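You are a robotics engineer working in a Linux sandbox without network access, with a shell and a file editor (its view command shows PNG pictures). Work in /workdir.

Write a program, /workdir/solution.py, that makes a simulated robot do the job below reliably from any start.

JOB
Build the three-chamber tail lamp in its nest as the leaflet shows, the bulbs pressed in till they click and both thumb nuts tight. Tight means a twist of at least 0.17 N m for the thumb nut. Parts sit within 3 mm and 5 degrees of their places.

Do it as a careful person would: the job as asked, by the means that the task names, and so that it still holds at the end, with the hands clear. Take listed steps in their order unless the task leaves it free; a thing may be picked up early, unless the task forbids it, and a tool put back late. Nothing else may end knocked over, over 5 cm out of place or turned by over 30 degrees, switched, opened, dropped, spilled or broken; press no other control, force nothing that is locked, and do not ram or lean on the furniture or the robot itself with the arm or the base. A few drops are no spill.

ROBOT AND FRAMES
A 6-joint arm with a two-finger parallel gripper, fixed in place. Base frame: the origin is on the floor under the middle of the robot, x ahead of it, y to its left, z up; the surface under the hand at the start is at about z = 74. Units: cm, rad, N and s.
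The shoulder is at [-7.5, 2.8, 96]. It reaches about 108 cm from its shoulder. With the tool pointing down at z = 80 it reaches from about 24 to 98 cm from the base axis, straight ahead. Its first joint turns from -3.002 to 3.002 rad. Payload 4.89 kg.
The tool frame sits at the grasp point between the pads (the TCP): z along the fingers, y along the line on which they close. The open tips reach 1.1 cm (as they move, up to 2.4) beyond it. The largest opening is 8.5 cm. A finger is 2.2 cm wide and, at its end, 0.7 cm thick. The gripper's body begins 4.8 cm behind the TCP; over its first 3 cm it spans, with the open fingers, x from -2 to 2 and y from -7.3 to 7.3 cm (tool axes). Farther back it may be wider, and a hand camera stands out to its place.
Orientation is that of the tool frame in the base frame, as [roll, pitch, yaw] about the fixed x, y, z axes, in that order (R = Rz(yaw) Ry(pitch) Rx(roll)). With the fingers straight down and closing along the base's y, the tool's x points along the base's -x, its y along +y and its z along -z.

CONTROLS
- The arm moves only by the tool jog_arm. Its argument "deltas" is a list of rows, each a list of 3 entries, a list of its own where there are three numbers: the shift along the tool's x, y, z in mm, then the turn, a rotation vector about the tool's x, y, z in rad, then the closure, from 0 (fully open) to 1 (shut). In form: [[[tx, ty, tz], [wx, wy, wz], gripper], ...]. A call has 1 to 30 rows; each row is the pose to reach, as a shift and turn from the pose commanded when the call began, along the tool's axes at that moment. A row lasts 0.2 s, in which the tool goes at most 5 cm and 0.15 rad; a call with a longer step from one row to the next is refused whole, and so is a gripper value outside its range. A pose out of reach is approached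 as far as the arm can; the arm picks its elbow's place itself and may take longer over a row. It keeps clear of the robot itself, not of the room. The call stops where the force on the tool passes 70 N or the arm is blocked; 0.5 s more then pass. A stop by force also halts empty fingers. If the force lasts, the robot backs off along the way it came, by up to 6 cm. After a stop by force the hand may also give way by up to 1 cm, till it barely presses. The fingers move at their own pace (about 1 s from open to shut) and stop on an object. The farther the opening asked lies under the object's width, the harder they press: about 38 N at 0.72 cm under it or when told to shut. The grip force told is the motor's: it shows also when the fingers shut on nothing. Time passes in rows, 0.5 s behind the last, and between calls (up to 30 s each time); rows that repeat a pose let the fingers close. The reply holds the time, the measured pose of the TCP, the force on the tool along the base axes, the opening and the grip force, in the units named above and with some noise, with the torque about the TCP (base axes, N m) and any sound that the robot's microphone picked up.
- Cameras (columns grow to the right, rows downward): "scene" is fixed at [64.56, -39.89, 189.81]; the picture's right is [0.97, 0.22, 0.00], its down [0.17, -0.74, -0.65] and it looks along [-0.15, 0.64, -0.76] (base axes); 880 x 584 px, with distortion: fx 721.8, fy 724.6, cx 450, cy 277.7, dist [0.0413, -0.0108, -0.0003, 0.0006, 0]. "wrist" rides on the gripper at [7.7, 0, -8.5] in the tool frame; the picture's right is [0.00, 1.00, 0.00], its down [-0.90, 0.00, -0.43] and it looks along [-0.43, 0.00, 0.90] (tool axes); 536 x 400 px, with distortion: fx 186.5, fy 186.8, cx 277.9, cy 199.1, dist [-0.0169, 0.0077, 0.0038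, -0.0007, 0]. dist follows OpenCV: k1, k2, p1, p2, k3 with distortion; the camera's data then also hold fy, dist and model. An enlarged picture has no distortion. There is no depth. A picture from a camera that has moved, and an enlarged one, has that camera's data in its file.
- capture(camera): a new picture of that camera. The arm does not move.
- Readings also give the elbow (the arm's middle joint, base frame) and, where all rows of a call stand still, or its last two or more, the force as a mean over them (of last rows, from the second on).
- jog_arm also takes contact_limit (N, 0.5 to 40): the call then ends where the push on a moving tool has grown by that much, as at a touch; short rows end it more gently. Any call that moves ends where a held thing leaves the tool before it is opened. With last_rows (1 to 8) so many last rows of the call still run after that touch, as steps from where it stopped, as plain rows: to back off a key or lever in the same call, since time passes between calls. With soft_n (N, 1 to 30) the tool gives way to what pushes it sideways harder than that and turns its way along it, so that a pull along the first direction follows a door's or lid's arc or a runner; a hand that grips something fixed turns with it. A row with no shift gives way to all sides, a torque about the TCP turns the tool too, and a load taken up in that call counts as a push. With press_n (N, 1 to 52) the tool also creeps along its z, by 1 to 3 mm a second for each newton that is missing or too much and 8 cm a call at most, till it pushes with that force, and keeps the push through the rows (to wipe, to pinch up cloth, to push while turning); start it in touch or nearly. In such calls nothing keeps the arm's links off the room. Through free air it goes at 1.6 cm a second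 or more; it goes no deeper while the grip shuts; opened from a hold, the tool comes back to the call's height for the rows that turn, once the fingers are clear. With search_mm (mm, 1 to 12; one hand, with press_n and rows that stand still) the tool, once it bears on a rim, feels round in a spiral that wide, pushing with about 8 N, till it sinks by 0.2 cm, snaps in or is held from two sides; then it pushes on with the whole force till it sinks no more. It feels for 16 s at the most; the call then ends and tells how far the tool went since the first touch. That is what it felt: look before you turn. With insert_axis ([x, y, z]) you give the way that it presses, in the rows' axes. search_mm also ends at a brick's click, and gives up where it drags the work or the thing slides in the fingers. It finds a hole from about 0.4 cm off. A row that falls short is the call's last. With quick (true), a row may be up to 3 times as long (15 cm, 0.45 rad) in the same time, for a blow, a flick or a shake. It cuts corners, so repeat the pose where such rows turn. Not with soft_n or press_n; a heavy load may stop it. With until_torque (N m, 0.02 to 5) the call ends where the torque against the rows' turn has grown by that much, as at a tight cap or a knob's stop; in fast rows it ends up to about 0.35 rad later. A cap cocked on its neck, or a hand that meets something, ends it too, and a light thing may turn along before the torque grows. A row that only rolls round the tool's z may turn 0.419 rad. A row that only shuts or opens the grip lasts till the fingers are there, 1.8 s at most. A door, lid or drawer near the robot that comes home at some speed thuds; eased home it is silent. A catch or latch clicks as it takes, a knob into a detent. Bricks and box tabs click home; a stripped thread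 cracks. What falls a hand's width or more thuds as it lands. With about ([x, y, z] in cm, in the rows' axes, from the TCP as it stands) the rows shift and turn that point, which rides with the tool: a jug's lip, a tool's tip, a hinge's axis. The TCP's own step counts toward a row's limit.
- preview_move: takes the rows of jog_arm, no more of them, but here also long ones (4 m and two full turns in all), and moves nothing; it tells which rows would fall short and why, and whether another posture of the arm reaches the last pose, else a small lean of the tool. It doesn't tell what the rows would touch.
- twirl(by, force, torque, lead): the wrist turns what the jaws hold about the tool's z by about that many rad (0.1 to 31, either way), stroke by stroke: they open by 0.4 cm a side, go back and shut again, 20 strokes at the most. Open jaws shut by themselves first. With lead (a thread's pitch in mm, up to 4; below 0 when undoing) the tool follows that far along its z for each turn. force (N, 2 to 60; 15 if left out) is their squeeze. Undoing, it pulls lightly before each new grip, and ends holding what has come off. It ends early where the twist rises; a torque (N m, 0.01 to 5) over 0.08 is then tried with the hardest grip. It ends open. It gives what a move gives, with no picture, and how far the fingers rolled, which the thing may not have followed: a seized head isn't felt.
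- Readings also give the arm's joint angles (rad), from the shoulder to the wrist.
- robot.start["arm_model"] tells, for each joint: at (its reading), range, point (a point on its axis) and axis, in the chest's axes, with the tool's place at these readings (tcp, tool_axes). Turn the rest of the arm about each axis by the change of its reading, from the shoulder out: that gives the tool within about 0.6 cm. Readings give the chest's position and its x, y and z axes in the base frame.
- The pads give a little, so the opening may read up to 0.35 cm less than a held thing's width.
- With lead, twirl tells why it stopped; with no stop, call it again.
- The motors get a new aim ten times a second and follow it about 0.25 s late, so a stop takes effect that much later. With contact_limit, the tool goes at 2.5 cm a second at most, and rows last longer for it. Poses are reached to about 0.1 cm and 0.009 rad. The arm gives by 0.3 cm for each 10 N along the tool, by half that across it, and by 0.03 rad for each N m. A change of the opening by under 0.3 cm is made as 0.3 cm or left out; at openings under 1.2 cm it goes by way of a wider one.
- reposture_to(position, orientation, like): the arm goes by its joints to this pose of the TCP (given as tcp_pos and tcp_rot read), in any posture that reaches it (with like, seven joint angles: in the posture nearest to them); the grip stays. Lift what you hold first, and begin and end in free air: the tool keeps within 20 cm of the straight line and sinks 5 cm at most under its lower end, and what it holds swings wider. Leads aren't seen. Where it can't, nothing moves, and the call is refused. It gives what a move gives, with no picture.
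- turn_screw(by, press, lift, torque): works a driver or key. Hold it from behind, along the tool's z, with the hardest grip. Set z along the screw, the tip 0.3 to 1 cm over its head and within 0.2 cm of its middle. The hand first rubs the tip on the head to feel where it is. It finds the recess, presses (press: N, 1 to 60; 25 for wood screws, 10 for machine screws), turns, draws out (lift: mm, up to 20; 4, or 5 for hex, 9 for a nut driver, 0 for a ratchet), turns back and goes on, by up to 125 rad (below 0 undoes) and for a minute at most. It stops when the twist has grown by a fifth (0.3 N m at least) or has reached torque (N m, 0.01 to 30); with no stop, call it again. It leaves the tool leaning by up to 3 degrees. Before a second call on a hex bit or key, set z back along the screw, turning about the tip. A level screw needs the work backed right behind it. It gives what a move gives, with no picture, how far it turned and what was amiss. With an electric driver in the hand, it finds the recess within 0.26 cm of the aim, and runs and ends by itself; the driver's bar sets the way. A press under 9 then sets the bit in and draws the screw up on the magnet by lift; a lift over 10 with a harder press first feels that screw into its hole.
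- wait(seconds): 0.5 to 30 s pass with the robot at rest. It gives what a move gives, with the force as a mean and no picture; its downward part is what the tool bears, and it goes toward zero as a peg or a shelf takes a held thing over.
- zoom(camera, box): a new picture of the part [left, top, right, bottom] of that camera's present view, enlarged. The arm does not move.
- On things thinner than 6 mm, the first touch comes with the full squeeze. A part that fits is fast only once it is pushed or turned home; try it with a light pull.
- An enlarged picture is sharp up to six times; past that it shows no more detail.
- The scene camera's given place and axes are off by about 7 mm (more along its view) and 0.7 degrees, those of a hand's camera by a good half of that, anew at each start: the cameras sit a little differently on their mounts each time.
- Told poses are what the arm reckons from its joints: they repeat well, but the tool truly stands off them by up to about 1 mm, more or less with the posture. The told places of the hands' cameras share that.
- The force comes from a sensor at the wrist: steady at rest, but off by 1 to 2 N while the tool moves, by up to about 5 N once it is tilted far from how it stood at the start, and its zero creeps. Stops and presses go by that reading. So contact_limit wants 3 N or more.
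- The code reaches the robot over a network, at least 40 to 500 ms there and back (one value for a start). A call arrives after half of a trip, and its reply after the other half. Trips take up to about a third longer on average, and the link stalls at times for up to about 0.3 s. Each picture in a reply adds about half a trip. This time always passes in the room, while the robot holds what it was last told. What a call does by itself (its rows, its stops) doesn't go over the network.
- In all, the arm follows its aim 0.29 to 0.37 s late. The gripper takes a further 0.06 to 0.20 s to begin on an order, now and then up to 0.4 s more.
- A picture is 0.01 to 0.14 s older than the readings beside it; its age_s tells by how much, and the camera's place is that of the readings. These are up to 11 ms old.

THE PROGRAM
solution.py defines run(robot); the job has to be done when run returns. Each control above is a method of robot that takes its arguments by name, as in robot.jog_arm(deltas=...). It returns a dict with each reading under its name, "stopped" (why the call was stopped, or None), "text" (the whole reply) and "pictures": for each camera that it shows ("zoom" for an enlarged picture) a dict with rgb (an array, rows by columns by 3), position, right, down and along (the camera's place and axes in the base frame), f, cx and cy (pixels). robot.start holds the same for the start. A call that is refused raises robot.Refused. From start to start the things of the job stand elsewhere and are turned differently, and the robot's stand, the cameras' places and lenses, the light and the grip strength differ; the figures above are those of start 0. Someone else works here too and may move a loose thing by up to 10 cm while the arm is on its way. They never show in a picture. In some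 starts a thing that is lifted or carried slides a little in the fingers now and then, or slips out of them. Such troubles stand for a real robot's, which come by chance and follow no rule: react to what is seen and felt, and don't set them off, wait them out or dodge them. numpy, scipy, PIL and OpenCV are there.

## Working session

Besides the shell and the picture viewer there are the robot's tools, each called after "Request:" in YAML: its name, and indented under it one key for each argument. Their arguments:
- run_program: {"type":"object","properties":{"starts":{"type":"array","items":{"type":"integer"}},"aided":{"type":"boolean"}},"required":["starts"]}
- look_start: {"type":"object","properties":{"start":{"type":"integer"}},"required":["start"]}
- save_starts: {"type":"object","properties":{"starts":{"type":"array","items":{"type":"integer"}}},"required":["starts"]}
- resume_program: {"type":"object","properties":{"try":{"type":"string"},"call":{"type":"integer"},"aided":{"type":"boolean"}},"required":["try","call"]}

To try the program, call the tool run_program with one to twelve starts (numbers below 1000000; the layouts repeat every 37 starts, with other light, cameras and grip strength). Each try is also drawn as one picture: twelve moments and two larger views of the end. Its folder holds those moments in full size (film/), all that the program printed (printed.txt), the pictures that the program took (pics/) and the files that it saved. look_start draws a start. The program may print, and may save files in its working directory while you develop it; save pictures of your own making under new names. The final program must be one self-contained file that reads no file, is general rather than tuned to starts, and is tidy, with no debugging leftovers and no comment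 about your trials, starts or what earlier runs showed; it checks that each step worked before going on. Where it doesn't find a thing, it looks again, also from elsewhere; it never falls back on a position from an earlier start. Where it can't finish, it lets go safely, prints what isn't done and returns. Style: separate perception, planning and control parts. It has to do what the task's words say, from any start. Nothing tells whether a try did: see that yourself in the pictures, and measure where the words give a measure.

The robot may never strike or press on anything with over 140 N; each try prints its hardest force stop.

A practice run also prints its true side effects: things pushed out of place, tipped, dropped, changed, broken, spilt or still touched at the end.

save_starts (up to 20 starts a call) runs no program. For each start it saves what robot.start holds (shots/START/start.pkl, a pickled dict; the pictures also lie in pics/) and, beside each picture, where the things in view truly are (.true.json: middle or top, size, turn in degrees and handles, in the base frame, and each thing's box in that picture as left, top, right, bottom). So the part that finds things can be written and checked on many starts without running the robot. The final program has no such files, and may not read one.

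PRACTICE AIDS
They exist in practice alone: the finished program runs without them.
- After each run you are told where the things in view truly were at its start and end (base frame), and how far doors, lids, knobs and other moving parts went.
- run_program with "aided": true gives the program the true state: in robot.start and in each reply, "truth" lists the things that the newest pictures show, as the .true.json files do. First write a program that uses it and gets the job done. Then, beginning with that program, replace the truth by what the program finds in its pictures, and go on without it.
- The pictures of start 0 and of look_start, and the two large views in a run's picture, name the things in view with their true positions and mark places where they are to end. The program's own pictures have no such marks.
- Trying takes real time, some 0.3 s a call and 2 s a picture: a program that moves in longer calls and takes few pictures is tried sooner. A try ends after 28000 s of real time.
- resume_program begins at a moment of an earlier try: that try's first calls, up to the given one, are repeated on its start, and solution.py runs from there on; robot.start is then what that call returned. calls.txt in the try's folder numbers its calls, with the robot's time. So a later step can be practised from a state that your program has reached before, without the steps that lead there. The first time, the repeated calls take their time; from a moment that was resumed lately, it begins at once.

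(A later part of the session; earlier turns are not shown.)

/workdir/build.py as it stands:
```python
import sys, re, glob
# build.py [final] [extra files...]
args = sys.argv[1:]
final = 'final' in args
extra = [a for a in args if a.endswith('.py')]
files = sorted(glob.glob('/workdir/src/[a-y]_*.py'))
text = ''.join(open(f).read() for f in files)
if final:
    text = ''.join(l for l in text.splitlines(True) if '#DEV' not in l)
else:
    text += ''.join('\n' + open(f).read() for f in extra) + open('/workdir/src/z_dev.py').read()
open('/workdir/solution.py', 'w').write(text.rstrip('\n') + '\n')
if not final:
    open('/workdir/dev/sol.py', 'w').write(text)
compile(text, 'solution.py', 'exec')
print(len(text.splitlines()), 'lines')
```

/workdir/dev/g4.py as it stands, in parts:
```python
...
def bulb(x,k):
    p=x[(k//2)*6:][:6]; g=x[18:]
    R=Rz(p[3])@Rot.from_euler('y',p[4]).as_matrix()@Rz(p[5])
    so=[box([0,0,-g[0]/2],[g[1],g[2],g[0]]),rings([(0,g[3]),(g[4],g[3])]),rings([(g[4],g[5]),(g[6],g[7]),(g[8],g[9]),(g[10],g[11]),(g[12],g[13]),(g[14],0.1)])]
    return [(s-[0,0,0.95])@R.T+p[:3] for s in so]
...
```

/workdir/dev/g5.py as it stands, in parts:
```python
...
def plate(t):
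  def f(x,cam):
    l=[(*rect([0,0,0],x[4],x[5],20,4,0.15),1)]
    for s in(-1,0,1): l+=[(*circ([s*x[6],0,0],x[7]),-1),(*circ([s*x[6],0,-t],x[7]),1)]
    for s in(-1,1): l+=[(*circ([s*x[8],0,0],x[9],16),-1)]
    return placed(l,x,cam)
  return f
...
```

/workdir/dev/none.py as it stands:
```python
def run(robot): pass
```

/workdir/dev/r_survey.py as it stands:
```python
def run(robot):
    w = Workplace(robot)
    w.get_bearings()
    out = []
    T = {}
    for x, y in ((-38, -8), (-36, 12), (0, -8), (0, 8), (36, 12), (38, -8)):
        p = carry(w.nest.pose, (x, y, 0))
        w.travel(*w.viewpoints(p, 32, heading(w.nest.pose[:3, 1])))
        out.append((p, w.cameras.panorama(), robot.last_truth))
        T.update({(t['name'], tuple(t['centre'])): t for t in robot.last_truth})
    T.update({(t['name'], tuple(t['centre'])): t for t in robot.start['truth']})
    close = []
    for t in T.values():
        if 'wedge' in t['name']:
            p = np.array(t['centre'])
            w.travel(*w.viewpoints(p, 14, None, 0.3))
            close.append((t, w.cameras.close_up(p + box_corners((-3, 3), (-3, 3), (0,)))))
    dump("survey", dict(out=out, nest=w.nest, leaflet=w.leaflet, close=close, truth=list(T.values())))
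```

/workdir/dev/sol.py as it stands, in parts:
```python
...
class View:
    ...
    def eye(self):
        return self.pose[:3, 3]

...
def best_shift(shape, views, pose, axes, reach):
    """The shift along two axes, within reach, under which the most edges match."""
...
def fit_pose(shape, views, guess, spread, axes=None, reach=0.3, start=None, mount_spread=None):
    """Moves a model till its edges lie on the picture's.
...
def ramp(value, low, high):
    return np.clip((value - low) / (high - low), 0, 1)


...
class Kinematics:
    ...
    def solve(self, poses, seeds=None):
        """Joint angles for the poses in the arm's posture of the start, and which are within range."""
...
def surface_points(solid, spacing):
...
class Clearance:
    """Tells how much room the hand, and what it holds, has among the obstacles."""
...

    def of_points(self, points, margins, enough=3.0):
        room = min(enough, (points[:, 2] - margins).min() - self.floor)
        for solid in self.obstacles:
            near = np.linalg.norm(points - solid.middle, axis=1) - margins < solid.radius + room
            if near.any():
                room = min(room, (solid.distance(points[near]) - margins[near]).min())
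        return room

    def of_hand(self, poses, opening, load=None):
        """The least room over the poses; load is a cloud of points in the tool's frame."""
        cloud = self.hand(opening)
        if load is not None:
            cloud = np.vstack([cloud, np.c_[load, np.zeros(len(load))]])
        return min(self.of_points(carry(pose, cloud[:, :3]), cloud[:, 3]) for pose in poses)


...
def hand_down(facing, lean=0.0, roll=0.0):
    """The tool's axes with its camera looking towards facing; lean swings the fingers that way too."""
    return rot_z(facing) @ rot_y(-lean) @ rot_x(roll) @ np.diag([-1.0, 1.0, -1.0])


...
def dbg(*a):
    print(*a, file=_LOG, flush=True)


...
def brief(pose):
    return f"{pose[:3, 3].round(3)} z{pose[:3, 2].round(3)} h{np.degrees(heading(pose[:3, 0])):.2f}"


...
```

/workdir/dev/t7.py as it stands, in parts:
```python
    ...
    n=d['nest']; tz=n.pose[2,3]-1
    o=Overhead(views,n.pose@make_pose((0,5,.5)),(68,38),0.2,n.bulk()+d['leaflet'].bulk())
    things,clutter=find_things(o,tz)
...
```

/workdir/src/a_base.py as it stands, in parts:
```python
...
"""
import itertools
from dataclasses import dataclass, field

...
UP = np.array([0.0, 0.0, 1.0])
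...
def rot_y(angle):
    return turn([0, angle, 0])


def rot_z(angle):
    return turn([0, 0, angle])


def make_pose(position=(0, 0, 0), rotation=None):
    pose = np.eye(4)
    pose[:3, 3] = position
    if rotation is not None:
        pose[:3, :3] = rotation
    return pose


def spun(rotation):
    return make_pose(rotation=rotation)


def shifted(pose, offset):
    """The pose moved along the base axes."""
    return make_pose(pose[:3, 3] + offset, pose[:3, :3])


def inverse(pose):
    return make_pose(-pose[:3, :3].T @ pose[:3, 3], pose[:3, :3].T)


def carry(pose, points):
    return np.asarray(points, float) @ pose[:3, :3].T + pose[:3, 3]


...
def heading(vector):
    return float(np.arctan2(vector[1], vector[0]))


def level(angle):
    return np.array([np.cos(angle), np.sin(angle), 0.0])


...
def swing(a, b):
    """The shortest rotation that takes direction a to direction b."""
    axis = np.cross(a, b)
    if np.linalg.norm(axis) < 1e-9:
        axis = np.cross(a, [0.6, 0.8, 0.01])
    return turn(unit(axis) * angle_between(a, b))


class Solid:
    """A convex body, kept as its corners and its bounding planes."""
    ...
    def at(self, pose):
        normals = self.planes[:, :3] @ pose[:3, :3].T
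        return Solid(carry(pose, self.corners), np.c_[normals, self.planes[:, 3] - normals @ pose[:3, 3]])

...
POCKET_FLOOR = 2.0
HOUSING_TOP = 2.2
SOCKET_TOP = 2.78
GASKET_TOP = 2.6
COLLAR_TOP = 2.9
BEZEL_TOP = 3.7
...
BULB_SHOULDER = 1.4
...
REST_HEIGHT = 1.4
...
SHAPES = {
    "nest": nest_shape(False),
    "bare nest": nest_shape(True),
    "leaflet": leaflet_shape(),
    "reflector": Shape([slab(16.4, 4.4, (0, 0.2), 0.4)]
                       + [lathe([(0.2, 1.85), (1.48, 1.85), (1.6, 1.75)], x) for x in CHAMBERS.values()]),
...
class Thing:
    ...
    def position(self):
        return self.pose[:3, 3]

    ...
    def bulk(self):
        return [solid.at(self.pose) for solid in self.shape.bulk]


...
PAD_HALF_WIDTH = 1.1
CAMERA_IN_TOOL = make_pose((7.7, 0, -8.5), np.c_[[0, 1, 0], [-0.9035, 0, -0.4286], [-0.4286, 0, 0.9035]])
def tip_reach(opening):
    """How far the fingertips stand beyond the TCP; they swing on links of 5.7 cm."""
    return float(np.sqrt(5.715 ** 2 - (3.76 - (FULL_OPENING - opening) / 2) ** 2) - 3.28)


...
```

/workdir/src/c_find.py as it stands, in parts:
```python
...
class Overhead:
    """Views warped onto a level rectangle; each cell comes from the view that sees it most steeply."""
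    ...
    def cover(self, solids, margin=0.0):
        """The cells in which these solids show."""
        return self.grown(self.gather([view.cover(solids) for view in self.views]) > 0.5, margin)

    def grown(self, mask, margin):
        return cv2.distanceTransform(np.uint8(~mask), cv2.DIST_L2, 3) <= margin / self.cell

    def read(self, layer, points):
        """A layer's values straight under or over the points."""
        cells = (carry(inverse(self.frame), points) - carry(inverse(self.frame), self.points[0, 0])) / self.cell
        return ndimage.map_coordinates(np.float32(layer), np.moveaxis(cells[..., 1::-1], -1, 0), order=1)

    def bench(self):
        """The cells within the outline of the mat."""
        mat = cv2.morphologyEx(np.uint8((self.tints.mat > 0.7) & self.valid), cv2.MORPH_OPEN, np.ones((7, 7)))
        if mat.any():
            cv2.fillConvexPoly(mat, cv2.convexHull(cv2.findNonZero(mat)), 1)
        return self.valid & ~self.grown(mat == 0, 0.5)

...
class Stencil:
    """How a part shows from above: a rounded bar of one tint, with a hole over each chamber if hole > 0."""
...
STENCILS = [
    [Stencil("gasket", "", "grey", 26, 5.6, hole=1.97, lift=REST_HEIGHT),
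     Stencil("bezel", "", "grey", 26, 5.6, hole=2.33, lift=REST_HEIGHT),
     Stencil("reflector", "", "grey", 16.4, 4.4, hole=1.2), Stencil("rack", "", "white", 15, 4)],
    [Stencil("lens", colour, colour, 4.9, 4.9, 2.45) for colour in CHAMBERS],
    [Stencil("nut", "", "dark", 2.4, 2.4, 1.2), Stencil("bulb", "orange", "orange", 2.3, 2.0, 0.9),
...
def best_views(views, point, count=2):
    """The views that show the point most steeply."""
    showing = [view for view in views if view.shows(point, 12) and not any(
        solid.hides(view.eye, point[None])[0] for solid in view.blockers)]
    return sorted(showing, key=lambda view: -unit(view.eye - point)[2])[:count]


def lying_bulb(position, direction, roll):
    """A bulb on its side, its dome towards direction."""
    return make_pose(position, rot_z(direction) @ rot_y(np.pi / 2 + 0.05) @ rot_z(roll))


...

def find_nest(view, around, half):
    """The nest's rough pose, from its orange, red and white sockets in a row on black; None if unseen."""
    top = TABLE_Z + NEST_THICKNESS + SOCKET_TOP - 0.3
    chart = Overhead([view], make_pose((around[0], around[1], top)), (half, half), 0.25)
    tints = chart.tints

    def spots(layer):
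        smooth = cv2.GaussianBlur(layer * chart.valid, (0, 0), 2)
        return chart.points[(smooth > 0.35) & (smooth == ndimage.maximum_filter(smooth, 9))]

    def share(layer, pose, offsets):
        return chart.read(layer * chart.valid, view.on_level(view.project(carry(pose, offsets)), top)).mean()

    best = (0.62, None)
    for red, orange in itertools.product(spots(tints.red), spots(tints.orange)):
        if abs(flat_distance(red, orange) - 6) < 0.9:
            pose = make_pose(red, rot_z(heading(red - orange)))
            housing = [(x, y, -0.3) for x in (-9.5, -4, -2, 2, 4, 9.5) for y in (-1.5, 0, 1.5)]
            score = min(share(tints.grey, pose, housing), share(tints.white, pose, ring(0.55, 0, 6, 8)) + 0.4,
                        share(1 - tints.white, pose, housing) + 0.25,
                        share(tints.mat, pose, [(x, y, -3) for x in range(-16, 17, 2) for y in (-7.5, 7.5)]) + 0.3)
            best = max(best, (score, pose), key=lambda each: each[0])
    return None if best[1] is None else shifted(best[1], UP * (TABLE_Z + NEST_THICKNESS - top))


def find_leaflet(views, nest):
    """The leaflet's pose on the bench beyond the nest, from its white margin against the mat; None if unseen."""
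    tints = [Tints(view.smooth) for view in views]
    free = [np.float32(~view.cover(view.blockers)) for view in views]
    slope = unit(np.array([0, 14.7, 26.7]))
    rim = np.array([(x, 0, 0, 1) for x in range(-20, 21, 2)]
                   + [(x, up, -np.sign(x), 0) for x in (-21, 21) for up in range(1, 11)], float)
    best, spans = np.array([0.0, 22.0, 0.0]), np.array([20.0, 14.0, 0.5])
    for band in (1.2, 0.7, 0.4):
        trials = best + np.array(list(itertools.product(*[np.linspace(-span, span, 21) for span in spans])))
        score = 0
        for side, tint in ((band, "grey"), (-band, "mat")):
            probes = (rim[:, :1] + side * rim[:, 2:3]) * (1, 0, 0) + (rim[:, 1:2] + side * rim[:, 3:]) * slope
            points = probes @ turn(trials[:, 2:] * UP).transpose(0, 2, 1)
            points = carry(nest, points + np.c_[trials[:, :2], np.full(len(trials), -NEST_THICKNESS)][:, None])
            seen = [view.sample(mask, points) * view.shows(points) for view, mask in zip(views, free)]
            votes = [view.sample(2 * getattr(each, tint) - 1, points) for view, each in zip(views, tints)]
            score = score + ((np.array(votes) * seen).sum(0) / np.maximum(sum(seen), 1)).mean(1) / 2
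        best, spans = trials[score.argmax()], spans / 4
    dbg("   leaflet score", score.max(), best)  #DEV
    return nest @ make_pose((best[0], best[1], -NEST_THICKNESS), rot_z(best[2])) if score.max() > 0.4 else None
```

View /workdir/dev/v.png

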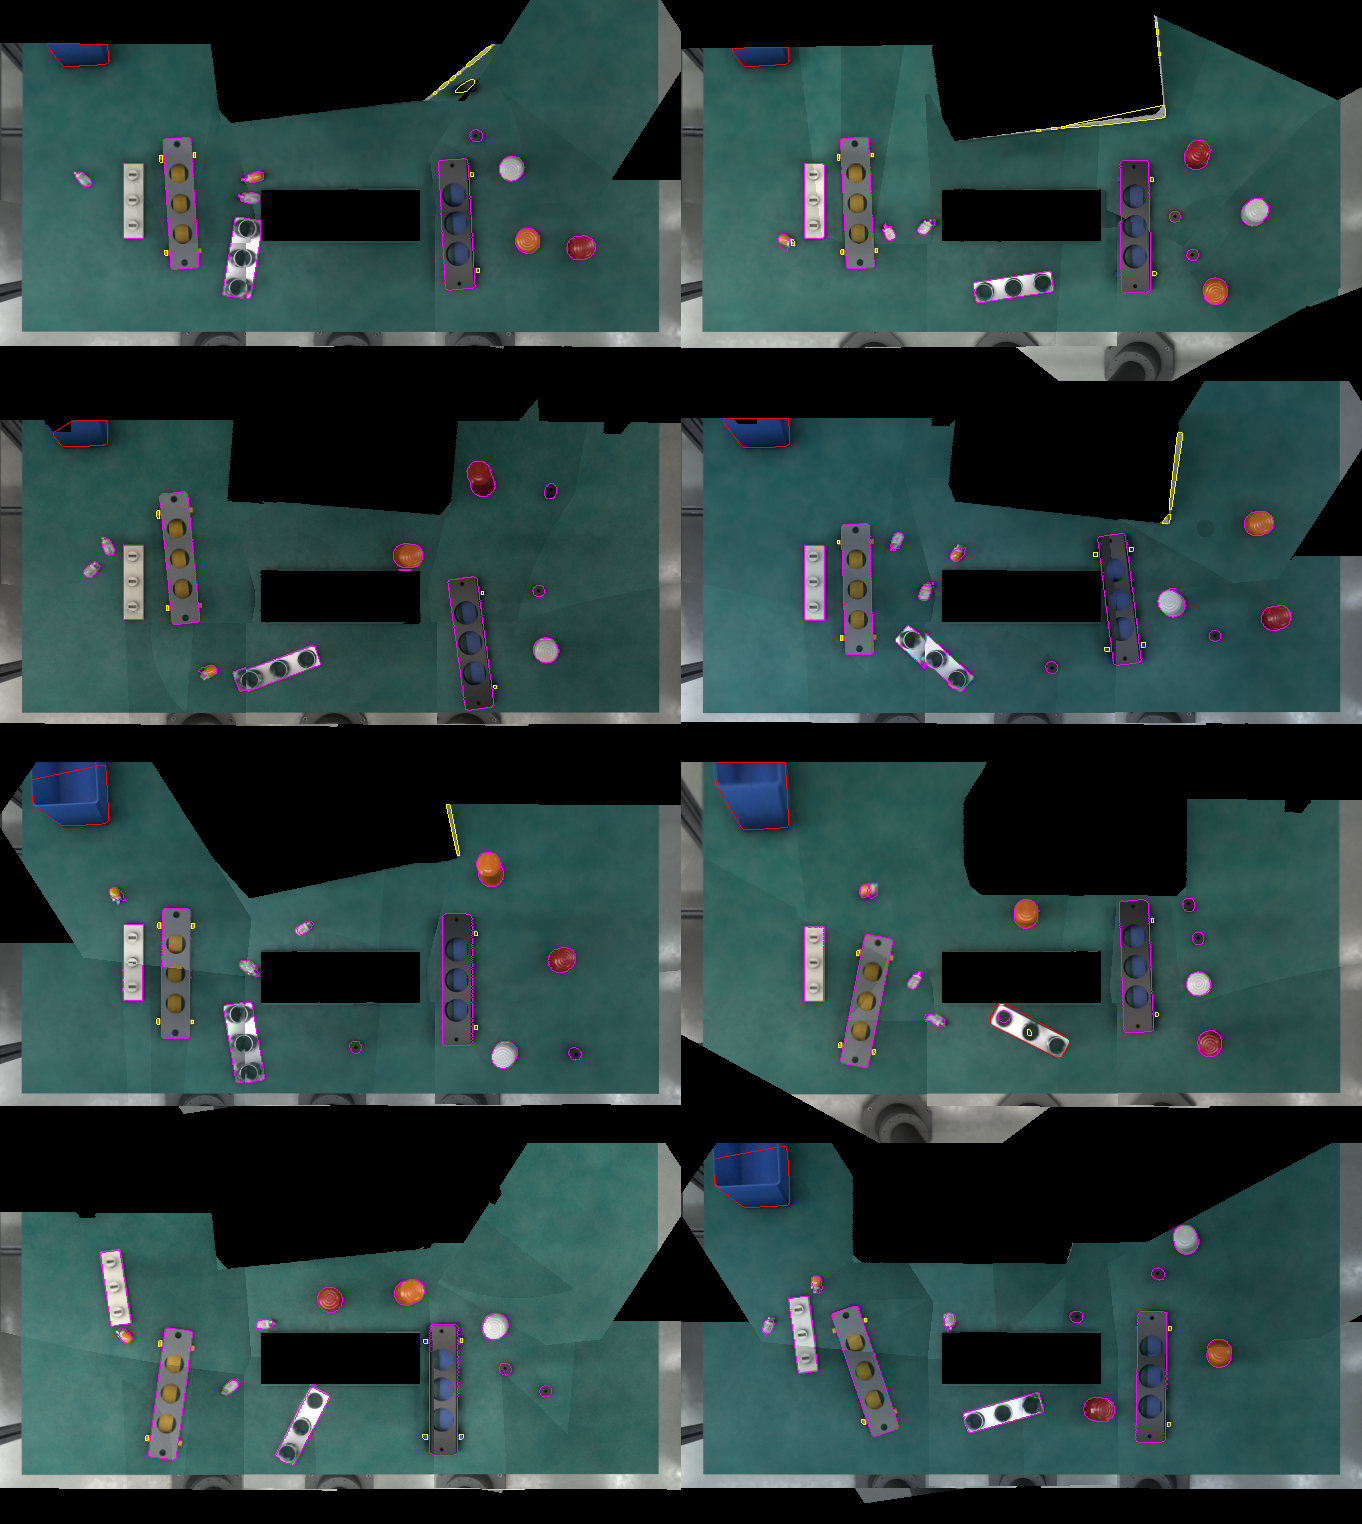

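```bash
cd /workdir; python3 - <<'E'
p='src/c_find.py'; s=open(p).read()
a=s.index('def lying_bulb'); b=s.index('def find_nest')
s=s[:a]+'''def fit_level(kind, views, guess, reach):
    """The pose and support of a part that lies level near the guess."""
    shape = SHAPES[kind]
    start = best_shift(shape, views, guess, np.eye(3)[:2], reach) if reach > 0.45 else None
    return fit_pose(shape, views, guess, (1, 1, 0.02, 0.002, 0.002, 0.1), reach=min(reach, 0.5), start=start)


def silhouette_matches(thing, view, guesses, hidden):
    """The guesses, each slid to where its silhouette covers the most that is not mat; best first."""
    chart = Overhead([view], make_pose(guesses[0][:3, 3]), (thing.shape.radius + 2.5,) * 2, 0.1, hidden)
    tints = chart.tints
    stuff = (1 - 2 * tints.mat) * chart.valid
    tinted = (tints.orange - tints.grey) * chart.valid * (thing.colour == "orange")
    near = np.linalg.norm(chart.points - chart.frame[:3, 3], axis=2) < 1.6
    found = []
    for guess in guesses:
        solids = [solid.at(guess) for solid in thing.shape.solids]
        score = sum(cv2.filter2D(np.float32(layer), -1, np.float32(chart.cover(part)), borderType=cv2.BORDER_CONSTANT)
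                    for layer, part in ((stuff, solids), (0.5 * tinted, solids[-1:]))) * near
        cell = np.unravel_index(score.argmax(), score.shape)
        found.append((score[cell], shifted(guess, chart.points[cell] - chart.frame[:3, 3])))
    return [pose for _, pose in sorted(found, key=lambda each: -each[0])]


def fit_lying_bulb(bulb, views, table_z, hidden, thorough):
    """The pose and support of a bulb on its side; thorough also finds its roll, and its slope if it leans."""
    place = (*bulb.position[:2], table_z + 0.97)
    guesses = [make_pose(place, rot_z(angle) @ rot_y(np.pi / 2 + 0.05) @ rot_z(0.4))
               for angle in np.arange(0, 2 * np.pi, np.pi / 12)]
    matches = silhouette_matches(bulb, views[0], guesses, hidden)
    reversed_match = next(pose for pose in matches if pose[:3, 2] @ matches[0][:3, 2] < 0)
    starts = [pose @ spun(rot_z(roll)) for pose in (matches[0], reversed_match)
              for roll in np.arange(4 if thorough else 1) * np.pi / 4]
    spread = (0.5, 0.5, 0.2, 0.3, 0.2, 0.3) if thorough else (0.5, 0.5, 0.03, 0.3, 0.03, 0.3)
    fits = [fit_pose(bulb.shape, views, start, spread, rot_z(heading(start[:3, 2])), 0.35) for start in starts]
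    return max(fits, key=lambda fit: fit[1])


def fit_sighting(stencil, pose, views, table_z, hidden):
    """The part as fitted where its stencil matched."""
    thing = Thing(stencil.kind, pose, stencil.colour)
    if stencil.kind == "bulb":
        fits = [fit_lying_bulb(thing, views, table_z, hidden, False)]
    else:
        fits = [fit_level(stencil.kind, views, make_pose((*pose[:2, 3], table_z + lift), pose[:3, :3]), 0.8)
                for lift in {stencil.lift, 0.0}]
    thing.pose, thing.support = max(fits, key=lambda fit: fit[1])
    return thing


def find_things(chart, table_z, known=()):
    """The parts that the chart shows on the bench besides the known ones, and solids for whatever else is there."""
    free = chart.bench() & ~chart.cover([solid for thing in known for solid in thing.bulk()], 0.3)
    things = []
    for group in STENCILS:
        sightings = []
        hidden = [solid for thing in (*known, *things) for solid in thing.bulk()]
        for stencil in group:
            tint = getattr(chart.tints, stencil.tint) * free
            if tint.sum() * chart.cell ** 2 < 0.25 * stencil.length * stencil.width:
                continue
            for score, pose in chart.matches(np.where(chart.valid, tint, 0.25), stencil, 0.42):
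                views = best_views(chart.views, pose[:3, 3])
                if views:
                    thing = fit_sighting(stencil, pose, views, table_z, hidden)
                    dbg("    sighting", thing.name, brief(thing.pose), round(score, 2), round(thing.support, 2))  #DEV
                    sightings.append((score + thing.support, thing))
        for merit, thing in sorted(sightings, key=lambda each: -each[0]):
            area = chart.cover(thing.bulk())
            if merit > 1.2 and thing.support > 0.45 and (area & free).sum() > 0.6 * area.sum():
                things.append(thing)
                free &= ~chart.grown(area, 0.3)
    return things, find_clutter(chart, free, table_z)


def find_clutter(chart, free, table_z):
    """Prisms over the patches that are not mat: the rests, the bin, or a part in an odd position."""
    stuff = cv2.morphologyEx(np.uint8(free & (chart.tints.mat < 0.3)), cv2.MORPH_OPEN, np.ones((3, 3)))
    depth = cv2.distanceTransform(stuff, cv2.DIST_L2, 3) * chart.cell
    labels, count = ndimage.label(stuff)
    solids = []
    for label in range(1, count + 1):
        patch = labels == label
        if patch.sum() * chart.cell ** 2 > 0.4:
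            height = np.clip(2 * depth[patch].max() + 0.3, REST_HEIGHT, 8)
            if height < 4.8 and (chart.tints.yellow + chart.tints.blue)[patch].mean() > 0.5:
                height = REST_HEIGHT
            rim = chart.points[patch][:, :2]
            solids.append(Solid([(x, y, table_z + z) for x, y in rim[ConvexHull(rim).vertices] for z in (0, height)]))
    return solids


'''+s[b:]
s=s.replace('Stencil("reflector", "", "grey", 16.4, 4.4, hole=1.2)','Stencil("reflector", "", "pale", 16.4, 4.4, hole=1.5)')
s=s.replace('''def find_leaflet(views, nest):''','''def find_leaflet(views, nest, guess=None):''')
s=s.replace('''    best, spans = np.array([0.0, 22.0, 0.0]), np.array([20.0, 14.0, 0.5])
    for band in (1.2, 0.7, 0.4):
        trials = best + np.array(list(itertools.product(*[np.linspace(-span, span, 21) for span in spans])))
        score = 0
''','''    best, spans, count = np.array([0.0, 22.0, 0.0]), np.array([20.0, 14.0, 0.5]), 21
    if guess is not None:
        guess = inverse(nest) @ guess
        best, spans, count = np.r_[guess[:2, 3], heading(guess[:3, 0])], spans / 4, 11
    for band in (1.2, 0.6, 0.3):
        steps = np.array(list(itertools.product(np.linspace(-1, 1, count), repeat=3)))
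        trials = best + steps * spans
        score = -0.004 * (steps ** 2).sum(1)
''').replace("best, spans = trials[score.argmax()], spans / 4","best, spans = trials[score.argmax()], spans / 3")
s=s.replace("score.max() > 0.4 else None","score.max() > 0.3 else None")
open(p,'w').write(s)
E
python3 build.py dev/r_survey.py
sed -i "s|    o=Overhead(views|    l=find_leaflet(views,n.pose,d['leaflet'].pose); print('   leaflet moved',None if l is None else (inverse(d['leaflet'].pose)@l)[:2,3],[carry(inverse(l),t['centre']).round(1) for t in d['truth'] if t['name']=='leaflet' and l is not None]); d['leaflet'].pose=l if l is not None else d['leaflet'].pose\n    o=Overhead(views|" dev/t7.py; python3 dev/t7.py runs/006_*
```

```text
1327 lines
   leaflet moved [ 0.211 -0.104] [array([-0.1,  9.5, 13.2])]
runs/006_start0 5.9 s 11 things 7 clutter
   MISSING thumb nut [26. 26. -0.]
   leaflet moved [ 0.662 -0.879] [array([-0.1,  9.5, 13.2])]
runs/006_start1 6.0 s 12 things 7 clutter
   leaflet moved [0.482 0.899] [array([-0.3,  9.4, 13.2])]
runs/006_start13 5.7 s 12 things 5 clutter
   leaflet moved [1.418 0.316] [array([-0.4,  9.5, 13.3])]
runs/006_start2 5.8 s 12 things 7 clutter
   leaflet moved [ 1.119 -0.085] [array([-0.1,  9.5, 13.3])]
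runs/006_start3 5.0 s 12 things 7 clutter
   leaflet moved [-0.224  0.622] [array([-0.1,  9.5, 13.3])]
runs/006_start4 5.1 s 12 things 6 clutter
   poor triple reflector 0.42 0.49
   leaflet moved [-0.103  0.089] [array([ 0.5,  9.7, 13.2])]
runs/006_start6 5.0 s 12 things 6 clutter
   leaflet moved [0.109 0.778] [array([ 0.5,  9.5, 13.3])]
runs/006_start9 5.0 s 12 things 5 clutter
```

```bash
cd /workdir
cat > src/d_plan2.py <<'E'
# ======================================================================================
# Planning: grasps and seats
# ======================================================================================

@dataclass
class Grasp:
    """The tool's pose on a part. final tells whether the part can be fitted from this hold."""
    pose: np.ndarray
    width: float
    opening: float
    cost: float
    final: bool = True


def pinch(tip, axes, width, gap, cost, final=True):
    """The grasp that brings the middle of the fingertips' ends to a point."""
    return Grasp(make_pose(tip - tip_reach(width) * axes[:, 2], axes), width, width + 2 * gap, cost, final)


def bulb_grasps(bulb):
    """Slanted holds from the dome's side, from which a lying bulb can be stood up; any others only shift it."""
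    direction = heading(bulb.pose[:3, 2])
    slope = np.arcsin(bulb.pose[2, 2])
    for gap, lean in itertools.product((0.6, 0.35), np.radians(np.arange(-60, 61, 5))):
        off_axis = np.pi / 2 - lean - slope
        tip = bulb.position + UP * max(-0.6, PAD_HALF_WIDTH * abs(np.sin(lean)) - 0.85)
        cost = 0.6 - gap
        if 0.45 < off_axis < 0.95:
            yield pinch(tip, hand_down(direction + np.pi, -lean) @ rot_z(np.pi), 2.0, gap, cost + 2 * abs(off_axis - 0.7))
        for flip in (0, np.pi):
            if round(np.degrees(lean)) % 15 == 0:
                axes = hand_down(direction + np.pi, lean) @ rot_z(flip)
                yield pinch(tip, axes, 2.0, gap, cost + abs(lean), False)


def round_grasps(centre, width, low, gaps, final_lean):
    """Holds on an upright cylinder from all round, the pads reaching down to low over its centre."""
    for gap, lean, facing in itertools.product(gaps, (0, 0.25, -0.25, 0.5, -0.5, 0.75, -0.75),
                                               np.arange(24) * np.pi / 12):
        tip = centre + UP * (low + PAD_HALF_WIDTH * abs(np.sin(lean)))
        yield pinch(tip, hand_down(facing, lean), width, gap, gaps[0] - gap + 2 * abs(lean), abs(lean) <= final_lean)


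def plate_grasps(plate, places, width, low, gaps):
    """Holds across a long part."""
    for gap, x, flip, roll in itertools.product(gaps, places, (0, np.pi), (0, 0.2, -0.2, 0.4, -0.4)):
        tip = carry(plate.pose, (x, 0, low + PAD_HALF_WIDTH * abs(np.sin(roll))))
        axes = hand_down(heading(plate.pose[:3, 0]) + flip, roll)
        yield pinch(tip, axes, width, gap, gaps[0] - gap + 0.1 * abs(x) + 3 * abs(roll))


def grasps_of(thing):
    if thing.kind == "bulb":
        return list(bulb_grasps(thing))
    if thing.kind == "lens":
        return list(round_grasps(thing.position, 4.5, 0.9, (0.7, 0.4), 0.5))
    if thing.kind == "nut":
        return list(round_grasps(thing.position, 2.34, 0.4, (0.7, 0.4), 0))
    if thing.kind == "reflector":
        return list(plate_grasps(thing, (0, -6, 6), 3.7, 0.45, (0.7, 0.4)))
    return list(plate_grasps(thing, (0, -3, 3), 5.6, -0.1, (0.7, 0.4)))


SEAT_HEIGHTS = {"reflector": POCKET_FLOOR, "bulb": SOCKET_TOP + BULB_SHOULDER, "gasket": HOUSING_TOP,
                "lens": GASKET_TOP, "bezel": COLLAR_TOP, "nut": BEZEL_TOP}
# How far over its seat a part is clear of all that it goes over.
HOVER_HEIGHTS = {"reflector": 3.6, "bulb": 2.6, "gasket": 4.0, "lens": 3.6, "bezel": 4.0, "nut": 2.2}
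# How far over its seat the hand lets go of it at the latest.
RELEASE_HEIGHTS = {"bulb": 0.35}


def seat_poses(kind, seat):
    """The poses in which a part is right in its seat."""
    count = 24 if kind in ("lens", "nut") else 2
    return [seat @ spun(rot_z(angle)) for angle in np.arange(count) * 2 * np.pi / count]


class GraspPlanner:
    """Chooses how to take a part and how to set it down, among the other things on the bench."""
    LIFT = 4.5
    RELEASE_GAP = 0.35

    def __init__(self, kinematics, obstacles, table_z):
        self.kinematics, self.table_z = kinematics, table_z
        self.room = Clearance(obstacles, -np.inf)
        self.floor = Clearance([], table_z)

    def strains(self, poses, rise):
        """How awkward each pose, and the one over it, is for the arm; infinite if out of reach."""
        joints, within = self.kinematics.solve([*poses, *[shifted(pose, UP * rise) for pose in poses]])
        strain = 1.5 * ramp(-joints[:, 2], -0.7, -0.3) + ramp(-np.abs(np.sin(joints[:, 4])), -0.7, -0.35)
        strain += 0.05 * np.abs(joints[:, 5]) + ramp(np.abs(joints[:, 5]), 2.6, 3.0)
        return np.where(within, strain, np.inf).reshape(2, -1).max(0)

    def tightness(self, pose, opening, least):
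        """How little room the hand has on its way down to the pose; infinite under the least."""
        if self.floor.of_hand([pose], opening) < 0.03:
            return np.inf
        room = self.room.of_hand([shifted(pose, UP * rise) for rise in (0, 1.2, 2.5, self.LIFT)], opening)
        return np.inf if room < least else 1 - min(room, 1)

    def cheapest(self, options, costs, surcharge):
        """The option with the least cost plus surcharge, and that sum; surcharges are never negative."""
        best = (None, np.inf)
        for index in np.argsort(costs):
            if costs[index] >= best[1]:
                break
            total = costs[index] + surcharge(options[index])
            if total < best[1]:
                best = (options[index], total)
        return best

    def landing(self, kind, hold, width, targets):
        """The target that suits a part held at hold in the tool's frame, and its cost."""
        def tool(target):
            return shifted(target, UP * RELEASE_HEIGHTS.get(kind, 0)) @ inverse(hold)

        strains = self.strains([tool(target) for target in targets], HOVER_HEIGHTS[kind])
        return self.cheapest(targets, strains,
                             lambda target: self.tightness(tool(target), width + 2 * self.RELEASE_GAP, 0.02))

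    def grasp(self, thing, grasps, landing_cost):
        costs = np.array([grasp.cost for grasp in grasps]) + self.strains([grasp.pose for grasp in grasps], self.LIFT)

        def surcharge(grasp):
            tightness = self.tightness(grasp.pose, grasp.opening, 0.12)
            return tightness + (landing_cost(inverse(grasp.pose) @ thing.pose, grasp) if tightness < np.inf else 0)

        return self.cheapest(grasps, costs, surcharge)

    def direct(self, thing, targets):
        """A grasp from which the part can go straight to its seat, or None."""
        known = {}

        def landing_cost(hold, grasp):
            key = tuple(np.round(hold[:3, 2:].ravel(), 1))
            if key not in known or thing.kind not in ("lens", "nut"):
                known[key] = self.landing(thing.kind, hold, grasp.width, targets)[1]
            return known[key]

        grasps = [grasp for grasp in grasps_of(thing) if grasp.final]
        return self.grasp(thing, grasps, landing_cost)[0] if grasps else None

    def any_grasp(self, thing):
        return self.grasp(thing, grasps_of(thing), lambda hold, grasp: 0)[0]

    def parking(self, thing, hold, width, spots, targets):
        """Where to lay a held part so that it can be taken straight to its seat from there; None if nowhere."""
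        for spot in spots:
            poses = [shifted(spun(rot_z(angle)) @ lying_pose(thing), spot) for angle in np.arange(12) * np.pi / 6]
            poses = [pose for pose in poses
                     if self.room.of_points(carry(pose, outer_points(thing.kind)), np.zeros(1).repeat(
                         len(outer_points(thing.kind)))) > 2]
            while poses:
                pose = self.landing(thing.kind, hold, width, poses)[0]
                if pose is None:
                    break
                if self.direct(Thing(thing.kind, pose), targets):
                    return pose
                poses = [other for other in poses if other is not pose]
        return None


def lying_pose(thing):
    """The pose in which the part would rest on a level top at the origin."""
    if thing.kind != "bulb":
        return np.eye(4)
    axis = thing.pose[:3, 2]
    return make_pose(UP * 0.97, swing(axis, level(heading(axis)) - 0.05 * UP) @ thing.pose[:3, :3])


@functools.cache
def outer_points(kind):
    return np.vstack([surface_points(solid, 0.9) for solid in SHAPES[kind].bulk])


E
python3 - <<'E'
p='/workdir/src/d_plan2.py'; s=open(p).read()
s=s.replace("yield pinch(tip, hand_down(direction + np.pi, -lean) @ rot_z(np.pi), 2.0, gap, cost + 2 * abs(off_axis - 0.7))",
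"axes = hand_down(direction + np.pi, lean) @ rot_z(np.pi)\n            yield pinch(tip, axes, 2.0, gap, cost + 2 * abs(off_axis - 0.7))")
s=s.replace('''            poses = [pose for pose in poses
                     if self.room.of_points(carry(pose, outer_points(thing.kind)), np.zeros(1).repeat(
                         len(outer_points(thing.kind)))) > 2]
''','''            poses = [pose for pose in poses if self.room.of_points(carry(pose, outer_points(thing.kind))) > 2]
''')
open(p,'w').write(s)
p='/workdir/src/d_plan.py'; s=open(p).read()
s=s.replace('''    def of_points(self, points, margins, enough=3.0):
''','''    def of_points(self, points, margins=0.0, enough=3.0):
        margins = np.broadcast_to(margins, len(points))
''')
open(p,'w').write(s)
p='/workdir/src/a_base.py'; s=open(p).read()
s=s.replace("import itertools\n","import functools\nimport itertools\n")
open(p,'w').write(s)
E
python3 build.py dev/none.py; cat > dev/t8.py <<'E'
import sys; sys.path.insert(0,'/workdir/dev')
from sol import *
print(hand_down(0,0.5).round(2))
b=Thing('bulb',make_pose((0,0,75),rot_z(0)@rot_y(np.pi/2+.05)))
g=[g for g in grasps_of(b) if g.final][3]
print(g, carry(g.pose,CAMERA_IN_TOOL[:3,3]))
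E
python3 dev/t8.py
```

```text
1487 lines
[[-0.88  0.    0.48]
 [ 0.    1.    0.  ]
 [-0.48  0.   -0.88]]
Grasp(pose=array([[-0.574,  0.   , -0.819,  1.976],
       [-0.   ,  1.   ,  0.   , -0.   ],
       [ 0.819,  0.   , -0.574, 76.435],
       [ 0.   ,  0.   ,  0.   ,  1.   ]]), width=2.0, opening=3.2, cost=np.float64(0.07826952360396966), final=True) [ 4.522 -0.    87.618]
```

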